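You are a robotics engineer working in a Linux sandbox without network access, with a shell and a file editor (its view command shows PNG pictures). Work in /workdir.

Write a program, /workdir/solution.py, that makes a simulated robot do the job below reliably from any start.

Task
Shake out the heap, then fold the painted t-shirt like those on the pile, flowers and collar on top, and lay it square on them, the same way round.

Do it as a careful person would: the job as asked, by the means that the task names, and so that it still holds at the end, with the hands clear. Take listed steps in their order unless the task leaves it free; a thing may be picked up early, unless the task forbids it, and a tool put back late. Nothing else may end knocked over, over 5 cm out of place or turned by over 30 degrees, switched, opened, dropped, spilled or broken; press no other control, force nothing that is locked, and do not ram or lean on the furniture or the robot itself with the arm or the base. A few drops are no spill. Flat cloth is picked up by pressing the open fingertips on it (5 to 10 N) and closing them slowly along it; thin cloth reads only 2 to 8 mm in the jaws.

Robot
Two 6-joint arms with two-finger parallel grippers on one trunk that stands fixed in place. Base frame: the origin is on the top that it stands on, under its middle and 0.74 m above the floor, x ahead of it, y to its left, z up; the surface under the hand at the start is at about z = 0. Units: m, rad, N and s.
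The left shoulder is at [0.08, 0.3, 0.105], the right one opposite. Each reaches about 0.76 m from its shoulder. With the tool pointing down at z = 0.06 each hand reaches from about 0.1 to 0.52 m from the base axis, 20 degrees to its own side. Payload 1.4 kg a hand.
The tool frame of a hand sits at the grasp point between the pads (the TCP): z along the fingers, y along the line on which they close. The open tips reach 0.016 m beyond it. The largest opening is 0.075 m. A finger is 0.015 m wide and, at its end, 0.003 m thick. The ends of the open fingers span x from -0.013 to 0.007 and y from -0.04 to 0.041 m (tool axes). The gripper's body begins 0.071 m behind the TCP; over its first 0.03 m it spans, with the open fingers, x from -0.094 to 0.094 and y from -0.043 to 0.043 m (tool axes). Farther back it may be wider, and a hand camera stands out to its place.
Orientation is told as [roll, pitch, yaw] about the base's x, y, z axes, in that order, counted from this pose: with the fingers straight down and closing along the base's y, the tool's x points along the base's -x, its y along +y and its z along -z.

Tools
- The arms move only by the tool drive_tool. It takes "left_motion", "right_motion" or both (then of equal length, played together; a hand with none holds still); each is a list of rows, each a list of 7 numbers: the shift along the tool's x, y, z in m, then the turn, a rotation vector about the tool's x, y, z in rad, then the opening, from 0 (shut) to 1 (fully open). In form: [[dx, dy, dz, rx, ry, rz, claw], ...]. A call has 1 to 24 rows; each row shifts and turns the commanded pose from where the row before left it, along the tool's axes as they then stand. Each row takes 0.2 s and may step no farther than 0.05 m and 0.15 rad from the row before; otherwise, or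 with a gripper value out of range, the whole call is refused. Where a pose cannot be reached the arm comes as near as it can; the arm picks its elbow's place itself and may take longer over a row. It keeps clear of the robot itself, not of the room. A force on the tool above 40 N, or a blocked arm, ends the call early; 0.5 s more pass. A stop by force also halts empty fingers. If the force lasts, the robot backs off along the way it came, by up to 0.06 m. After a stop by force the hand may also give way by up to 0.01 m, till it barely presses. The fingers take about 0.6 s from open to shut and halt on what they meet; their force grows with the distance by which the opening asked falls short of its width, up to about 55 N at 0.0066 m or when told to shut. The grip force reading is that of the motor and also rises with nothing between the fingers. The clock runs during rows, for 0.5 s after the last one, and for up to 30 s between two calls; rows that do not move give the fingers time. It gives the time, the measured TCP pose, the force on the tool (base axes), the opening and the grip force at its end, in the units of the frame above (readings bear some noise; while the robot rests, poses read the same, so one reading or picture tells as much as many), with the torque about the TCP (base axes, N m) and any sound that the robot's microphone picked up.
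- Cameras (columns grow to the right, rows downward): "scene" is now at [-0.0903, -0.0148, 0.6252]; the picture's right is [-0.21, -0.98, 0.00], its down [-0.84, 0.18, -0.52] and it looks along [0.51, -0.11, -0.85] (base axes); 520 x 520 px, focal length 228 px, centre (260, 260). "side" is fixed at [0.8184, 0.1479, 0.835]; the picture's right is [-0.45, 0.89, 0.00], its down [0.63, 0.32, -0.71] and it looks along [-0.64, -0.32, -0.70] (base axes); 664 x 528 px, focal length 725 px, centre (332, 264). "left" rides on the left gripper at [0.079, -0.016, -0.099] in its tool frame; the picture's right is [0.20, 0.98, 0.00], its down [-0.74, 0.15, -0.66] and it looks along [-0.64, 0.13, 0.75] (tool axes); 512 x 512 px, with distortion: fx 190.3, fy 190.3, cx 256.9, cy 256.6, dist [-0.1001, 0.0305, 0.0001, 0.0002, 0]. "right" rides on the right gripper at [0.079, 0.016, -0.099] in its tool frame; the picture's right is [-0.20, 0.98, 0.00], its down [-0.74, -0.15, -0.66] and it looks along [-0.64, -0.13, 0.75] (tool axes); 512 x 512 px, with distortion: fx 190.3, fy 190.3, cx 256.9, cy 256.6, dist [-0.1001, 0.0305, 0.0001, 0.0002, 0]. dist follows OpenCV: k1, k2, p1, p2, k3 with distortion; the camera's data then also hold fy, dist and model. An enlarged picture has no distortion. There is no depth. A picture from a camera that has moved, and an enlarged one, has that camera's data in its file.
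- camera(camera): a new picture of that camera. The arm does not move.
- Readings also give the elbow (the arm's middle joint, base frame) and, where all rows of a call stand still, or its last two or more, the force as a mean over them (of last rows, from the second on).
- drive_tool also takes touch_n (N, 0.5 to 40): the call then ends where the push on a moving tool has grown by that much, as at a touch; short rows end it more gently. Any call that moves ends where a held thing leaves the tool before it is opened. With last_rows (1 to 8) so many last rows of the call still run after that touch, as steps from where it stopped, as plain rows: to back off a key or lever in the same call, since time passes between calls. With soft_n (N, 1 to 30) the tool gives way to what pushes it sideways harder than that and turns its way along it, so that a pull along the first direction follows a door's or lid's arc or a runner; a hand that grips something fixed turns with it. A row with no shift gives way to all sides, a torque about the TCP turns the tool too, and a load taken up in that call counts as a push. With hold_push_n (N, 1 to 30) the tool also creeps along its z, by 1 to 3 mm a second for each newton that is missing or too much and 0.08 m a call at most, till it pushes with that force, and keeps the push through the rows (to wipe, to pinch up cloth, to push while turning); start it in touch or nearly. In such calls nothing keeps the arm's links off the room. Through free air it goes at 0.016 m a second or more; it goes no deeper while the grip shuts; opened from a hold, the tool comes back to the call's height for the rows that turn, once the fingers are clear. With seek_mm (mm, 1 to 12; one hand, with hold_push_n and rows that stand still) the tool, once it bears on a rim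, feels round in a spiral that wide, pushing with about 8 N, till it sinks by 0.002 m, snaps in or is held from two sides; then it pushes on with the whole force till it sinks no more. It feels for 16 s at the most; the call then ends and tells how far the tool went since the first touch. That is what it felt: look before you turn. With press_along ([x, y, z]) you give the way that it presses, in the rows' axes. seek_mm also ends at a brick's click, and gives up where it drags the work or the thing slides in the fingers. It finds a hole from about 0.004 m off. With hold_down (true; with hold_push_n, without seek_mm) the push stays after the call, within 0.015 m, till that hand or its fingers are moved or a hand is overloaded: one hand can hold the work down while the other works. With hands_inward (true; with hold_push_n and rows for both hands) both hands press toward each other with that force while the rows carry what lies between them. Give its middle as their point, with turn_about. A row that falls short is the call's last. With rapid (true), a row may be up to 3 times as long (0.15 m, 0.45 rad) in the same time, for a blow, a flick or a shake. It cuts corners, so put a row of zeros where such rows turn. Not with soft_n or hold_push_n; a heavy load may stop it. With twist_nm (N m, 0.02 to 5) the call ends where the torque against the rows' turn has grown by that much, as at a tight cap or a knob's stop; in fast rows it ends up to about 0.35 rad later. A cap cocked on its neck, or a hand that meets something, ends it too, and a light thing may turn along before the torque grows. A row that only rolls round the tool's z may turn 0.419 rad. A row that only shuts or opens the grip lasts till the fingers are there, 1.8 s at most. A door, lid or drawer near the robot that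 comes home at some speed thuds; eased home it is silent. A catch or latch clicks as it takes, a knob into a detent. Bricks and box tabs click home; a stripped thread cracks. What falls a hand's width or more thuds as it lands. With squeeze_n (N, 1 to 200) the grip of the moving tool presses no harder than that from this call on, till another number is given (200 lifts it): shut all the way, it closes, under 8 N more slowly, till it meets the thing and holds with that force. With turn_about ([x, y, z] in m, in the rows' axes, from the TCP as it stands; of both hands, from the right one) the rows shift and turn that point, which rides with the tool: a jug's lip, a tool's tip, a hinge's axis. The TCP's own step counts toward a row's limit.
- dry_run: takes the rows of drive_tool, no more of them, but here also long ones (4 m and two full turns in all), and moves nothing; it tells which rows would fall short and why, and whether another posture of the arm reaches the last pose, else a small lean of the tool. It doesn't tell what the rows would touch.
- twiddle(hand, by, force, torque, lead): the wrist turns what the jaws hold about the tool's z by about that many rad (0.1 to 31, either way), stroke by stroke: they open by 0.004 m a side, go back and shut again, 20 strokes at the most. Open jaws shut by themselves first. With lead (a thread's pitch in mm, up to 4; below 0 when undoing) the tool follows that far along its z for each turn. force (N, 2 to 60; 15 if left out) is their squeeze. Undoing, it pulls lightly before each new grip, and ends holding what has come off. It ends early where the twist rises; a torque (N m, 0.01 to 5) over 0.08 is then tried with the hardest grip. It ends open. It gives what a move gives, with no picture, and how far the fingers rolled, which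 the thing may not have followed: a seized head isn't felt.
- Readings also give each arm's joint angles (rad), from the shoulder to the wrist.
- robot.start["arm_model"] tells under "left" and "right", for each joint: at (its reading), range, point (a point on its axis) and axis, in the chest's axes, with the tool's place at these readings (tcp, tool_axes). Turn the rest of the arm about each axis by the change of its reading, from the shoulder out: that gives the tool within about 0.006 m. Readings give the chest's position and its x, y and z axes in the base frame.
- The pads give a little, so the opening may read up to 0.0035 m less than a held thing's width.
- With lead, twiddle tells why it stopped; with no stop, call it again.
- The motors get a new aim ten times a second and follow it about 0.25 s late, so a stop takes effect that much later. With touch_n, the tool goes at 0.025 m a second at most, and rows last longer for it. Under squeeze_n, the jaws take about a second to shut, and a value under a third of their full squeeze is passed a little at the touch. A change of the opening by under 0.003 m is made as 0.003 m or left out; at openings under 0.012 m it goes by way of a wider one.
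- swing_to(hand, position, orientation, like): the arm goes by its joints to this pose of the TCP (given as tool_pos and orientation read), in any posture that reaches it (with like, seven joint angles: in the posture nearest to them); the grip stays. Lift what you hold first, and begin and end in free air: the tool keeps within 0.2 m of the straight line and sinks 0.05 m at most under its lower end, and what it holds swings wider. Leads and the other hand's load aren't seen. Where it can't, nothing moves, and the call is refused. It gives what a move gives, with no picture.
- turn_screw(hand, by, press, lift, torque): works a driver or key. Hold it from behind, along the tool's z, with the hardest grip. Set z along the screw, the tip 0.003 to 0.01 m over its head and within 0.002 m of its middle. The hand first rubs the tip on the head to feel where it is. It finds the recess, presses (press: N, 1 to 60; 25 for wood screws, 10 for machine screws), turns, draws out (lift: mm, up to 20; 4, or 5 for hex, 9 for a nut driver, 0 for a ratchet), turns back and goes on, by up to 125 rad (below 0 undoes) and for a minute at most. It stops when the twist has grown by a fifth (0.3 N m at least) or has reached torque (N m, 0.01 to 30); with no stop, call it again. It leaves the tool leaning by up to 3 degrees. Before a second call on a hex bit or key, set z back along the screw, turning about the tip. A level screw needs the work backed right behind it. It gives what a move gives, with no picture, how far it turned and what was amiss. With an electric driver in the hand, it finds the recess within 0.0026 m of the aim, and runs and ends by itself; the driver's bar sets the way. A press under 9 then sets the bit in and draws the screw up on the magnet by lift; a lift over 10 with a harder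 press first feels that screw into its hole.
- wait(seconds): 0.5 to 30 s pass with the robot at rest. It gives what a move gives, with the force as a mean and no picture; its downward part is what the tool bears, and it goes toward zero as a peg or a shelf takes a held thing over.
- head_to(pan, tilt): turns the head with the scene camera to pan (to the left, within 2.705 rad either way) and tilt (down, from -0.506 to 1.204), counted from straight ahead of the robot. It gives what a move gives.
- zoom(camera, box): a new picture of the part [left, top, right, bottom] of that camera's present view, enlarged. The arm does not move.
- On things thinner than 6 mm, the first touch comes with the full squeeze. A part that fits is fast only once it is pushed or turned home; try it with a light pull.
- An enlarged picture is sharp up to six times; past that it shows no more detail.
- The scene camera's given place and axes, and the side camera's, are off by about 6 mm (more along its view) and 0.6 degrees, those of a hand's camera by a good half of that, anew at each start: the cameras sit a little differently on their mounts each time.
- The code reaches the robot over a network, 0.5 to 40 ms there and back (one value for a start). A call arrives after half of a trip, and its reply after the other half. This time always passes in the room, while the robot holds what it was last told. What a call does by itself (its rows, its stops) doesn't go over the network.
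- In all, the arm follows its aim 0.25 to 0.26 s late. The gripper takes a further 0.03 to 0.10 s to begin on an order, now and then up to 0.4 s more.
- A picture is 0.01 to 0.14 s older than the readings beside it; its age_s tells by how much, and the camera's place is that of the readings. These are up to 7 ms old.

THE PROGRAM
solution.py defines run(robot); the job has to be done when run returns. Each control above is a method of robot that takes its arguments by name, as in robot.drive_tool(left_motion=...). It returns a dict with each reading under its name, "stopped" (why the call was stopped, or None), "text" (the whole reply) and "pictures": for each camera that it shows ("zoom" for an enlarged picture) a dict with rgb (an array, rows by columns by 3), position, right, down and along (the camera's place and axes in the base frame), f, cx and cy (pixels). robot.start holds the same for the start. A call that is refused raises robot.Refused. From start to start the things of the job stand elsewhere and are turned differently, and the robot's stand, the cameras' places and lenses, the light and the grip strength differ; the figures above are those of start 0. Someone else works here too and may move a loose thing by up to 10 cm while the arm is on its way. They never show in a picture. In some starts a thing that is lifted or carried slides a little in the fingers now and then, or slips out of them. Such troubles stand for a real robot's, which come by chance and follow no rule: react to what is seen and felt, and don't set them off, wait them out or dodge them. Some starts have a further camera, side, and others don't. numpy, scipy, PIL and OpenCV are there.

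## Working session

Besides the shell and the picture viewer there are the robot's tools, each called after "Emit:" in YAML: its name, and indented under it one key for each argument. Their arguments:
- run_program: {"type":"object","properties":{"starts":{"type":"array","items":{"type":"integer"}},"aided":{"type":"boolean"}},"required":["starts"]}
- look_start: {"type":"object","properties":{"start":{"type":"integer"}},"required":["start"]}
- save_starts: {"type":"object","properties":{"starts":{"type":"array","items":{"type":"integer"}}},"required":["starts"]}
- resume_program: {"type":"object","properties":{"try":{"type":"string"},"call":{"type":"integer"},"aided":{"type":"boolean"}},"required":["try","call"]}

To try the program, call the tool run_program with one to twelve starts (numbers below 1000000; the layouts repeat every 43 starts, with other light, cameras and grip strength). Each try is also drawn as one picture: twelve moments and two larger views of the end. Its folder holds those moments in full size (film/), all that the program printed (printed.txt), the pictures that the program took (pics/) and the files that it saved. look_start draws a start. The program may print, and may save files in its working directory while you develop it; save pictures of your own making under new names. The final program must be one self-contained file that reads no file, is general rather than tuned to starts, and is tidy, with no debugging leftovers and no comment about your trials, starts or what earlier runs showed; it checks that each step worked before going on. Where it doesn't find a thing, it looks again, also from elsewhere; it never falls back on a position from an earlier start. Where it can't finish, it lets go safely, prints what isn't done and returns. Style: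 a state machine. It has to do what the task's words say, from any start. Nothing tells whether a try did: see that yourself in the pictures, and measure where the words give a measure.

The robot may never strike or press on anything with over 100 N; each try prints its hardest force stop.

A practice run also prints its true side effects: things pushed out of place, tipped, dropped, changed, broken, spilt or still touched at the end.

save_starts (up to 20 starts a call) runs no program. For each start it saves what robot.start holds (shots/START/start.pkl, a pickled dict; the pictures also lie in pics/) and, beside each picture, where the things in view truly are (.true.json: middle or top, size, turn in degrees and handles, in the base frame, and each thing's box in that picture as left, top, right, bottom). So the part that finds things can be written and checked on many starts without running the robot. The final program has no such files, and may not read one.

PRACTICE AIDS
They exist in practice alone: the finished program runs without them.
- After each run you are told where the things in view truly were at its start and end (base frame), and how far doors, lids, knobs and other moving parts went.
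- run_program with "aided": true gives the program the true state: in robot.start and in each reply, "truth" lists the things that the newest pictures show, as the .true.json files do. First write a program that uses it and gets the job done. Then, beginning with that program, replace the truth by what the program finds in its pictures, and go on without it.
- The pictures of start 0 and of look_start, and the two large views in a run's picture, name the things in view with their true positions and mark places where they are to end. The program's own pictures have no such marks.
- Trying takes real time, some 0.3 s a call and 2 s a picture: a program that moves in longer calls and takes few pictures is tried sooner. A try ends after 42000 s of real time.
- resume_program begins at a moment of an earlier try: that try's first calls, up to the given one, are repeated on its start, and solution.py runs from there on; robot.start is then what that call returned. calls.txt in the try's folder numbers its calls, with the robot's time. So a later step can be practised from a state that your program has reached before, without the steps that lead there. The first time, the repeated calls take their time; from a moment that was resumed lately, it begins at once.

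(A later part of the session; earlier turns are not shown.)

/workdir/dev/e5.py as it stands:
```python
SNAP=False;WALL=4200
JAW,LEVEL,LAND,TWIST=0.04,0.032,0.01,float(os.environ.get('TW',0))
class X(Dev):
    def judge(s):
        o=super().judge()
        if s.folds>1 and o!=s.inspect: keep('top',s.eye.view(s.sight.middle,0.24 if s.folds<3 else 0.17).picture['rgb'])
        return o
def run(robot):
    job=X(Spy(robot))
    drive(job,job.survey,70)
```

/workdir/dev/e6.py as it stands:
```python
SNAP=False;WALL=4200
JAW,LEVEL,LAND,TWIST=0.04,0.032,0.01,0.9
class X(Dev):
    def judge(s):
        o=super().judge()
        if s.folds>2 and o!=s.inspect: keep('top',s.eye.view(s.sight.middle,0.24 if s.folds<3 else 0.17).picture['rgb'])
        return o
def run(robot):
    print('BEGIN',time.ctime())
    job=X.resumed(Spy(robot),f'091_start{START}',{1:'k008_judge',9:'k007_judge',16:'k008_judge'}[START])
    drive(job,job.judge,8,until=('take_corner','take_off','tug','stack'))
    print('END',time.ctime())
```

View /workdir/runs/092_start1/film.png

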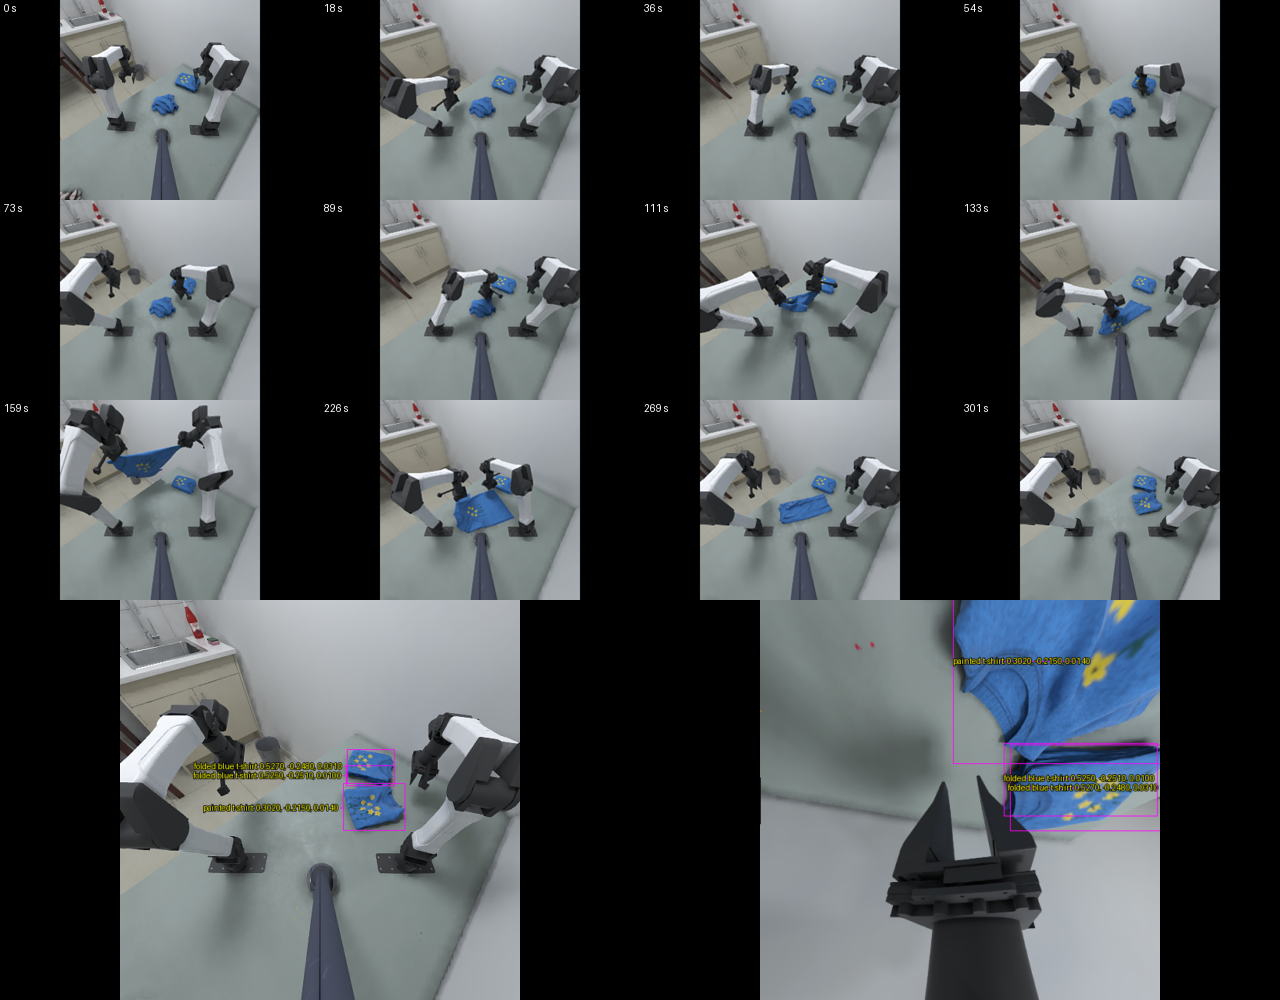

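```bash
cd /workdir/dev && wc -l p*.py e3.py e5.py e6.py && cat p4.py
```

```text
   256 p1.py
   486 p2.py
   401 p3.py
   434 p4.py
   393 p5.py
   127 e3.py
    10 e5.py
    12 e6.py
  2119 total


# ---------------------------------------------------------- handling cloth

Grip = namedtuple("Grip", "point axes")
Route = namedtuple("Route", "cost side poses heights ends_on_pile")


class Sight:
    """The shirt in one view: its cells, its outline, the part of that which is clear of hidden places, and its tips."""

    def __init__(self, view, mask, hidden):
        self.view, self.grid, self.mask, self.hidden = view, view.grid, mask, hidden
        self.middle = self.grid.xy[mask].mean(0)
        self.rim = self.grid.outline(mask)
        self.edge = self.rim[self.grid.sample(self.grid.depth(hidden), self.rim) < -0.005]
        disc = np.mgrid[-1:1.01:0.2, -1:1.01:0.2].reshape(2, -1).T
        disc = disc[norm(disc) < 1.01] * 0.04
        covered = self.grid.sample(mask, self.rim[:, None] + disc)
        share = ndimage.uniform_filter1d(covered.mean(1), 5, mode="wrap")
        peaks = np.flatnonzero((share == ndimage.minimum_filter1d(share, 25, mode="wrap")) & (share < 0.43))
        self.corners = []
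        for i in peaks[np.argsort(share[peaks])]:
            if all(norm(self.rim[i] - corner[0]) > 0.015 for corner in self.corners):
                self.corners.append((self.rim[i], unit(covered[i] @ disc), share[i]))


class Box:
    """The rectangle round a folded shirt: its frame, whose y points to the collar, its half sizes, and how well the shirt keeps to it."""

    def __init__(self, rim, collar):
        angle, low, high = self.bounds(rim, collar)
        self.frame, self.collar = Site(spun((low + high) / 2, angle), angle), across(heading(angle))
        self.width, self.length = (high - low) / 2
        self.fill = cv2.contourArea(rim.astype(np.float32)) / np.prod(high - low)
        self.bulge = np.abs(self.frame.own(rim)[:, 0]).max() - self.width

    @staticmethod
    def bounds(rim, collar):
        angle = bearing(collar) - np.pi / 2
        for _ in range(3):
            x, y = spun(rim, -angle).T
            levels = np.linspace(*np.percentile(y, [25, 80]), 12)
            middles = [(near.min() + near.max()) / 2 for near in (x[np.abs(y - level) < 0.006] for level in levels)]
            angle -= np.arctan(np.polyfit(levels, middles, 1)[0])
        return angle, *np.percentile(spun(rim, -angle), [4, 96], axis=0)

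    def fits(self, shortest, longest):
        return 0.165 < 2 * self.width < 0.215 and shortest < 2 * self.length < longest and self.fill > 0.85 and self.bulge < 0.02


class Packet(Box):
    """The rectangle round the shirt once it is folded in half, set by its fold, since the collar's end may lie loose."""

    @staticmethod
    def bounds(rim, collar):
        angle = bearing(collar) - np.pi / 2
        for reach in (0.05, 0.03, 0.02):
            x, y = spun(rim, -angle).T
            left, right = np.percentile(x[y < y.min() + 0.09], [12, 88])
            central = np.abs(x - (left + right) / 2) < 0.06
            fold = central & (y < np.percentile(y[central], 15) + reach)
            turned, angle = angle, angle + np.arctan(np.polyfit(x[fold], y[fold], 1)[0])
        return turned, np.array([left, np.median(y[fold])]), np.array([right, np.percentile(y, 96)])


class Site:
    """A place and direction on the table at which a move, told in its own frame, is made."""

    def __init__(self, origin, angle):
        self.origin, self.angle = origin, np.asarray(angle)

    def __call__(self, points):
        points = np.asarray(points, float)
        if self.angle.ndim:
            points = points[..., None, :]
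        return at(self.origin + spun(points[..., :2], self.angle), points[..., 2])

    def own(self, points):
        return spun(points[..., :2] - self.origin, -self.angle)

    def ways(self, ways):
        return {hand: self(way) for hand, way in ways.items()}


class Haul:
    """Ways for both hands to draw the folded shirt by its fold over the table and up onto the pile.

    A pose is the shirt's middle and its angle; side tells which side of it the left hand holds.
    """
    CORNERS = np.array([(x, y, 0) for x in (-0.09, 0.09) for y in (-0.115, 0.0, 0.105)])
    CLIMB = np.array([(0.28, 0.03), (0.26, 0.08), (0.21, 0.12), (0.13, 0.12), (0.032, 0.12), (0.011, 0.093), (0.0, 0.065)])
    STOPS = np.mgrid[0.15:0.66:0.035, -0.5:0.4:0.035, -np.pi:3.1:np.pi / 12].reshape(3, -1).T
    REGRIP = 4.0

    def __init__(self, bench):
        self.bench, pile = bench, bench.pile
        ahead = self.CLIMB[:, :1]
        slants = np.linspace(-0.8, 0.8, 17)
        middles = Site(pile.middle, pile.angle)(np.stack(np.broadcast_arrays(slants * (ahead - 0.05).clip(0), ahead, 0), -1))
        climbs = at(middles[..., :2], pile.angle)
        costs = np.minimum(*[self.strain(climbs[0], side) for side in (1, -1)]) + self.cramped(climbs[0]) + 3 * slants ** 2
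        self.climb = climbs[:, costs.argmin()]

    @staticmethod
    def unwound(poses, side):
        """The poses with the angles that they are reached at without crossing the arms."""
        return at(poses, side * np.pi / 2 + wrap(poses[..., 2] - side * np.pi / 2))

    @staticmethod
    def tips(hand, points):
        """Where fingertips must be to hold cloth at points: far out they point outward, and there their reach ends."""
        outward = points[..., :2] - BASE[hand]
        short = np.interp(norm(outward), [0.5, 0.72, 0.791, 0.991], [0.0, 0.014, 0.014, 0.214])
        return points - at(outward * (short / norm(outward))[..., None], 0)

    def strain(self, poses, side, z=0.04):
        """How hard it is for the arms to hold the shirt in poses."""
        site = Site(poses[:, :2], poses[:, 2])
        points = {hand: site([0.07 * side * SIDE[hand], -0.1, z]) for hand in HANDS}
        line = self.unwound(poses, side)[:, 2] - side * np.pi / 2
        crossed = sum((SIDE[hand] * (bearing(point[:, :2] - BASE[hand]) - line) - 1.35).clip(0) for hand, point in points.items())
        return 8 * crossed ** 2 + sum(self.bench.reach.cost(hand, self.tips(hand, point)) for hand, point in points.items())

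    def cramped(self, poses):
        return self.bench.unfit(Site(poses[:, :2], poses[:, 2])(self.CORNERS)).sum(0)

    def costs(self, starts, ends, side):
        """How bad it is to go straight between poses; the shirt follows best forward, less well sideways and not backward."""
        poses = np.linspace(*np.broadcast_arrays(self.unwound(starts, side), self.unwound(ends, side)), 6)
        steps = np.diff(poses, axis=0)
        aside, back = np.moveaxis(spun(steps[..., :2], -poses[1:, :, 2] + steps[..., 2] / 2), -1, 0)
        sliding = 2 * np.abs(aside - 0.06 * steps[..., 2]) + 0.5 * np.abs(back) + 30 * back.clip(0) + 0.6 * np.abs(steps[..., 2])
        later = poses[1:].reshape(-1, 3)
        return sliding.sum(0) + 0.5 * (self.strain(later, side) + self.cramped(later)).reshape(5, -1).max(0)

    def onward(self, poses, side):
        """How bad it is to go straight from poses to the pile and up on it."""
        return self.costs(poses, self.climb[0], side) + 0.5 * self.strain(self.climb[3:], side, 0.12).max()

    def trouble(self, poses):
        return np.minimum(self.onward(poses, 1), self.onward(poses, -1)).clip(None, 2 * self.REGRIP)

    def routes(self, pose, pinching):
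        """Routes from a pose, the best first, given each side's cost to pinch."""
        firsts = {side: 0.4 * pinching[side] + self.costs(pose, self.STOPS, side) for side in (1, -1)}
        seconds = {side: self.onward(self.STOPS, side) for side in (1, -1)}
        regrip = {side: self.REGRIP + self.strain(self.STOPS, side, 0.0) for side in (1, -1)}
        options = [(side, side == then, firsts[side] + seconds[then] + (side != then) * regrip[then]) for side in (1, -1) for then in (1, -1)]
        for _ in range(9):
            side, onto, costs = min(options, key=lambda option: option[2].min())
            stop, cost = self.STOPS[costs.argmin()], costs.min()
            print('  route', side, onto, stop, round(costs.min(), 1))
            costs += 2 * (norm((self.STOPS - stop) * [1, 1, 0.15]) < 0.08) + 0.7
            marks = self.unwound(np.array([pose, stop, self.climb[0]][:2 + onto]), side)
            poses = np.vstack([np.linspace(here, there, 2 + int(norm((there - here) * [1, 1, 0.2]) / 0.11))[1:] for here, there in zip(marks, marks[1:])])
            climb = self.unwound(self.climb, side)[1:][:99 * onto]
            heights = np.r_[0.025, self.heights(marks[0], poses), self.CLIMB[1:1 + len(climb), 1]]
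            yield Route(cost, side, np.vstack([marks[0], poses, climb]), heights, onto)

    def heights(self, start, poses):
        """How high the fingertips go in poses: low, but over the pile's edge where they come near it."""
        between = np.linspace(np.vstack([start, poses[:-1]]), poses, 5).reshape(-1, 3)
        gaps = self.bench.pile.distance(Site(between[:, :2], between[:, 2])([[0.07, -0.1, 0], [-0.07, -0.1, 0]])).reshape(-1, len(poses)).min(0)
        return np.where(np.minimum(gaps, np.r_[gaps[1:], 1]) < 0.025, 0.075, 0.025)


class Bench:
    """The robot at its table: what it sees, and the moves that it makes with cloth."""
    PRESS = 7.0
    # The way of a fold: its share and height as parts of the whole shift, then a share of the last stroke and a rise.
    ARCH = np.array([(0, 0, 0, 0), (0.1, 0.16, 0, 0), (0.3, 0.33, 0, 0), (0.5, 0.32, 0, 0), (0.7, 0.18, 0, 0), (0.87, 0.06, 0, 0),
                     (1, 0, 0, 0), (1, 0, 0.6, 0.002), (1, 0, 1, 0.05)])

    def __init__(self, robot):
        self.eye = Eye(robot)
        self.room, self.grid = self.eye.room, self.eye.GRID
        self.arms = Arms(robot, self.eye)
        self.reach = Reach(self.room)
        self.pile = self.gauge = None
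        self.holding, self.botched = set(), []

    def look(self):
        view = self.eye.view()
        self.pile.follow(view)
        table = self.room.inside(self.grid.xy) > -0.15
        hidden = self.pile.mask(self.grid)
        parts = blobs(morph(view.cloth & table & ~hidden, cv2.MORPH_OPEN, 2), 1500)
        if not parts:
            raise Setback("the shirt is not to be seen")
        return Sight(view, parts[0], hidden)

    def grips(self, *choices, slack=1.1):
        """Poses to pinch in and their cost, the best first; a choice gives each hand a point and a way of closing."""
        found = []
        for spots in choices:
            options = {hand: (self.arms.aim(hand)[0][None], self.arms.aim(hand)[1][None], np.zeros(1), np.ones(1)) for hand in HANDS}
            for hand, (point, closing) in spots.items():
                axes, costs = self.arms.pinch_options(hand, point, closing, slack)
                costs += 100 * (self.room.inside(point) < 0.02) + 100 * (self.pile.distance(point) < 0.025 and point[2] < self.pile.HEIGHT)
                costs += sum(1.5 * ((axes * old[hand].axes).sum((1, 2)) > 2.7) for old in self.botched if hand in old and norm(old[hand].point - point) < 0.03)
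                options[hand] = np.array([point, point + 0.04 * UP]), axes, costs, axes[:, :2, 1] @ closing > 0
            left, right = options["left"], options["right"]
            gaps = apart((left[0][:, None, None], left[1][:, None]), (right[0][:, None, None], right[1])).min(0)
            costs = left[2][:, None] + right[2] + 1200 * (0.026 - gaps).clip(0) + 12 * (0.05 - gaps).clip(0)
            flips = 2 * left[3][:, None] + right[3]
            for flip in np.unique(flips):
                best = np.unravel_index(np.where(flips == flip, costs, np.inf).argmin(), costs.shape)
                found.append(({hand: Grip(spots[hand][0], options[hand][1][i]) for hand, i in zip(HANDS, best) if hand in spots}, costs[best]))
        return sorted(found, key=lambda each: each[1])

    @staticmethod
    def either_way(*spots):
        return [dict(zip(HANDS, order)) for order in (spots, spots[::-1])]

    def best_course(self, choices, course):
        """Of the ways to pinch, the one that best allows the course to follow: the cost, the grips and the course's goals."""
        plans = []
        for grips, cost in choices:
            if cost < min(choices[0][1] + 5, 14):
                goals, more = self.arms.attitudes(*course(grips))
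                lifted = leg(**{hand: (grip.point + 0.025 * UP, grip.axes, None) for hand, grip in grips.items()})
                fault = self.arms.plan([lifted, *through(goals)], 1)[2]
                plans += [(cost + 0.25 * more + 300 * fault, grips, goals)] * int(fault < 0.014)
                print('  course', round(cost, 1), round(more, 1), round(fault, 3), [attitude(h, *grips[h][:2]).round(1).tolist() for h in HANDS])
        if not plans:
            raise Setback("the hands have no room for the next move")
        return min(plans, key=lambda plan: plan[0])

    def rough_costs(self, spots, slack):
        """Roughly what it costs to pinch with both hands, for many pairs of points and ways of closing."""
        (left, costs), (right, more) = (self.arms.pinch_options(hand, *spots[hand], slack, True) for hand in HANDS)
        gaps = apart((spots["left"][0][:, None, None], left[:, :, None]), (spots["right"][0][:, None, None], right[:, None]))
        return (costs[:, :, None] + more[:, None] + 600 * (0.03 - gaps).clip(0)).min((1, 2))

    def pinch(self, grips, opening=0.04):
        """Press the open fingertips on the cloth, close them slowly along it and lift a little."""
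        arms = self.arms
        self.botched.append(grips)
        arms.travel(**{hand: (point + 0.055 * UP, axes, opening) for hand, (point, axes) in grips.items()})
        aims = {hand: (point + at(point - arms.pose(hand)[0], 0), axes) for hand, (point, axes) in grips.items()}

        def above(height):
            return {hand: (point + height * UP, axes, None) for hand, (point, axes) in aims.items()}

        def pressed(share, jaw=None):
            return {hand: (*arms.pressing(hand, *aim, share * self.PRESS), jaw) for hand, aim in aims.items()}

        self.holding |= set(grips)
        arms.press(leg(0.02, **above(0.006)), leg(rows=3, **pressed(0.9)))
        try:
            arms.press(leg(rows=7, **pressed(1.15, 0.0)), leg(rows=2, **pressed(1.0)))
        except Setback:
            arms.press(leg(rows=3, **pressed(1.0, 0.0)))
        arms.press(leg(0.02, **above(0.025)))
        self.check_hold()
        self.botched.clear()

    def check_hold(self):
        if any(self.arms.width(hand) < 0.001 for hand in self.holding):
            raise Setback("a hand holds no cloth")

    def release(self, *hands, rise=0.06):
        """Let go, and draw the fingers back and up."""
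        def each(back, slant=0, jaw=None):
            aims = {hand: self.arms.aim(hand) for hand in hands}
            return {hand: (point + 0.003 * UP + back * unit(0.6 * UP - slant * axes[:, 2]), None, jaw) for hand, (point, axes) in aims.items()}

        self.arms.move_best([leg(rows=4, **each(0, jaw=0.03)), leg(0.03, **each(share * rise, slant))]
                            for share, slant in ((1, 1), (1, 0), (0.5, 1), (0.5, 0), (0, 0)))
        self.holding -= set(hands)

    def unfit(self, xy):
        """How bad a place on the table is for cloth to lie."""
        xy = xy[..., :2]
        feet = np.minimum(np.minimum(norm(xy - BASE["left"]), norm(xy - BASE["right"])), norm(xy)) - 0.06
        walls = self.room.from_walls(xy)
        room = np.array([self.pile.distance(xy) - 0.01, feet, self.room.inside(xy), walls - 0.03, xy[..., 0] - 0.04])
        return (30 * (-room).clip(0) + 2 * (0.04 - room).clip(0, 0.04)).sum(0)

    def sites(self, ways, cloth, angles, later, trouble):
        """Sites at which the hands can follow their ways, the cloth finds room and later points are in reach."""
        x, y, angle = (a.ravel() for a in np.meshgrid(np.arange(0.12, 0.56, 0.015), np.arange(-0.33, 0.34, 0.015), angles))
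        origin, costs = np.c_[x, y], 0.5 * np.hypot(x - 0.3, y)

        def reaching(site, points):
            return sum(np.min([self.reach.cost(hand, site(each)) for hand in HANDS if key != OTHER[hand]], 0).max(0)
                       for key, each in points.items())

        def cramped(site):
            spots = [site(point) for each in later.values() for point in each]
            return sum(150 * (0.04 - np.minimum(self.pile.distance(spot), self.room.inside(spot) + 0.01)).clip(0) for spot in spots)

        def crowded(site):
            points = {hand: site(ways[hand]) if hand in ways else self.arms.aim(hand)[0] for hand in HANDS}
            return 50 * crowding(*[(point, self.holding_axes(hand, point)) for hand, point in points.items()]).max(0)

        for term, keep in ((lambda site: reaching(site, {hand: way[[0, -1]] for hand, way in ways.items()}), 12000),
                           (lambda site: reaching(site, ways) + 2.5 * reaching(site, later) + cramped(site) + self.unfit(site(cloth)).sum(0), 1200),
                           (trouble, 400), (crowded, 400)):
            costs = costs + term(Site(origin, angle))
            best = np.argsort(costs)[:keep]
            origin, angle, costs = origin[best], angle[best], costs[best]
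        penalties = np.zeros(len(costs))
        for _ in range(10):
            best = (costs + penalties).argmin()
            yield Site(origin[best], angle[best]), costs[best]
            penalties += 0.5 * (norm(origin - origin[best]) + 0.2 * np.abs(angle - angle[best]) < 0.035)

    def site(self, ways, cloth, angles, later, trouble=lambda site: 0):
        """The best of the sites whose ways the arms can really take, and its cost."""
        tried = []
        for site, cost in self.sites(ways, np.array(cloth), np.radians(angles), later, trouble):
            extra = 200 * self.arms.plan(self.along(site.ways(ways)), 1)[2]
            tried.append((site, cost + extra))
            if extra < 0.3:
                break
        return min(tried, key=lambda each: each[1])

    @staticmethod
    def holding_axes(hand, point):
        """Axes for hanging cloth, the fingers pointing the more outward the higher and farther they are."""
        tilt = np.minimum(2.4 * point[..., 2] + 3 * (norm(point[..., :2] - BASE[hand]) - 0.48).clip(0), 1.3)
        return tool_axes(hand, point, tilt[..., None] * [1, 0, 0])

    def along(self, ways, step=0.06):
        """Legs that take held cloth through each hand's points."""
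        return [leg(step, **{hand: (point, self.holding_axes(hand, point), None) for hand, point in zip(ways, points)})
                for points in zip(*ways.values())]

    def hoist(self, ways):
        """Lift held cloth to the first points of the ways, straight or else by going up them backward."""
        heres = {hand: self.arms.aim(hand)[0] for hand in ways}
        last = len(next(iter(ways.values()))) - 1
        routes = []
        for join in dict.fromkeys((last // 2, 1, 0, last)):
            for rise in (0.12, 0.04):
                first = {hand: (at(here + 0.15 * (ways[hand][join] - here), here[2] + rise), None, None) for hand, here in heres.items()}
                routes.append([leg(0.07, **first), *self.along({hand: way[join::-1] for hand, way in ways.items()}, 0.07)])
        self.arms.move_best(routes)
        self.check_hold()

    def shake(self, way, times):
        """Jerk the hanging cloth to and fro along a way."""
        aims = {hand: self.arms.aim(hand) for hand in self.holding}
        back, rest = ({hand: (*each, None) for hand, each in goals.items()} for goals in (aims, dict.fromkeys(aims, (None, None))))
        jerks = [{hand: (point + size * unit(way - drop * UP), axes, None) for hand, (point, axes) in aims.items()}
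                 for size, drop in ((0.1, 0.2), (0.07, 0.5), (0.05, 1.0))]
        self.arms.move_best(through([jerk, back, rest], 0.14) * times for jerk in jerks)
        self.check_hold()

    def onto(self, poses, ways):
        """The ways, with a start put before them on which the hands swing round from their poses and rise where there is room."""
        left, right = (np.array([poses[hand][0], ways[hand][0]]) for hand in HANDS)
        angles = wrap(bearing(left - right) - np.pi / 2) + np.pi / 2
        shares, options = np.array([0.0, 0.25, 0.6]), []
        angle, span = (np.interp(shares, [0, 1], ends) for ends in (angles, norm(left - right)))
        for power, early, out in np.mgrid[0.8:2.1:0.6, 0:0.31:0.3, 0:0.11:0.05].reshape(3, -1).T:
            middle = (left + right)[0] / 2 + np.outer(shares + early * (shares > 0), np.diff(left + right, axis=0) / 2) + np.outer(shares > 0, [out, 0, 0])
            start = {hand: at(middle[:, :2] + SIDE[hand] * span[:, None] / 2 * heading(angle), np.interp(shares ** power, [0, 1], ends[:, 2]))
                     for hand, ends in zip(HANDS, (left, right))}
            options.append((sum(self.reach.cost(hand, start[hand][1:] + nudge).sum() for hand in HANDS for nudge in ([0, 0, 0], [-0.03, 0, 0.02]))
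                            + 0.1 * power + 0.2 * early + out, start))
        start = min(options, key=lambda option: option[0])[1]
        return {hand: np.vstack([start[hand], ways[hand]]) for hand in HANDS}

    def slung(self, poses, holds, ways):
        """The course from poses onto two ways and along them, with the cloth between the hands untwisted.

        A hold is the axes in which a hand has pinched, with the direction in which the cloth runs from there to the other hand.
        """
        ways = self.onto(poses, ways)
        edges = ways["left"] - ways["right"]
        edges /= norm(edges)[:, None]
        wishes = {}
        for hand, (axes, run) in holds.items():
            fingers = Rotation.from_rotvec(-np.minimum(2.4 * ways[hand][:, 2:], 1.2) * edges).apply(-UP)
            held, hung = (np.stack([edge, down, np.cross(edge, down)], -1) for edge, down in ((at(run, 0), -UP), (-SIDE[hand] * edges, fingers)))
            wishes[hand] = np.concatenate([poses[hand][1][None], (hung @ held.T @ axes)[1:]])
        return ways, wishes

    @staticmethod
    def widened(goals, by):
        """The goals with the hands farther apart."""
        return [{hand: (point + by / 2 * unit(point - each[OTHER[hand]][0]), *rest) for hand, (point, *rest) in each.items()} for each in goals]

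    def tauten(self, goal, most, step):
        """Draw the hands apart from a goal till the cloth between them is taut; gives how much farther than the goal's that is."""
        span, extra = norm(goal["left"][0] - goal["right"][0]), 0.0
        while True:
            self.arms.move(*through(self.widened([goal], extra), 0.05))
            self.check_hold()
            held_back = span + extra - norm(self.arms.pose("left")[0] - self.arms.pose("right")[0])
            if held_back > 0.014 or span + extra >= most:
                return extra - 2 * max(held_back - 0.018, 0)
            extra = min(extra + step, most - span + 1e-6)

    @staticmethod
    def anchor(grip, way):
        """The point by which a grip holds the cloth that lies a certain way from it, once the fingers have gathered the rest."""
        return grip.point + at(way * (0.02 * abs(grip.axes[:2, 1] @ way) + 0.007 * abs(across(grip.axes[:2, 1]) @ way)), 0)

    def fold(self, choices, target, stroke, opening=0.04, twist=0.0):
        """Pinch the cloth, carry the held points over and gently down to their targets, and stroke them open in letting go."""
        shares, heights, strokes, rises = self.ARCH.T[..., None]
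        onward = unit(sum(target(grip.point) - grip.point for grip in choices[0][0].values())[:2])
        leaning = Rotation.from_rotvec(0.8 * shares * at(across(onward), 0)).as_matrix()

        def course(grips):
            shifts = {hand: target(self.anchor(grip, onward)) - grip.point for hand, grip in grips.items()}
            twists = {hand: twist * np.sign((grips[OTHER[hand]].point - grip.point)[:2] @ across(onward)) for hand, grip in grips.items()}
            return ({hand: grips[hand].point + shares * shift + stroke * strokes * at(onward, 0) + (0.02 + heights * norm(shift) + rises) * UP
                     for hand, shift in shifts.items()}, {hand: leaning @ turn(2, twists[hand] * shares[:, 0]) @ grip.axes for hand, grip in grips.items()})

        _, grips, goals = self.best_course(choices, course)
        self.pinch(grips, opening)
        self.arms.move(*through(goals[:-3]))
        self.arms.move_true(through(goals[-3:-2]))
        self.check_hold()
        self.arms.move_true([leg(rows=3, **{hand: (point, axes, 0.03) for hand, (point, axes, _) in goals[-3].items()}), *through(goals[-2:], 0.02)])
        self.holding = set()

    def put_down(self):
        """Lower whatever the hands hold toward the middle of the table and let it go."""
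        arms = self.arms
        heres = {hand: arms.aim(hand)[0] for hand in self.holding}
        try:
            if any(here[2] > 0.12 and arms.width(hand) > 0.001 for hand, here in heres.items()):
                spots = {hand: np.array([0.28, 0.12 * SIDE[hand] * (len(heres) - 1), 0.1]) for hand in heres}
                arms.move_best([self.along({hand: [at(here + share * (spots[hand] - here), 0.1), spots[hand]]
                                            for hand, here in heres.items()}) for share in (0.9, 0.5, 0.0)])
        finally:
            if heres:
                self.release(*heres, rise=0.04)
```

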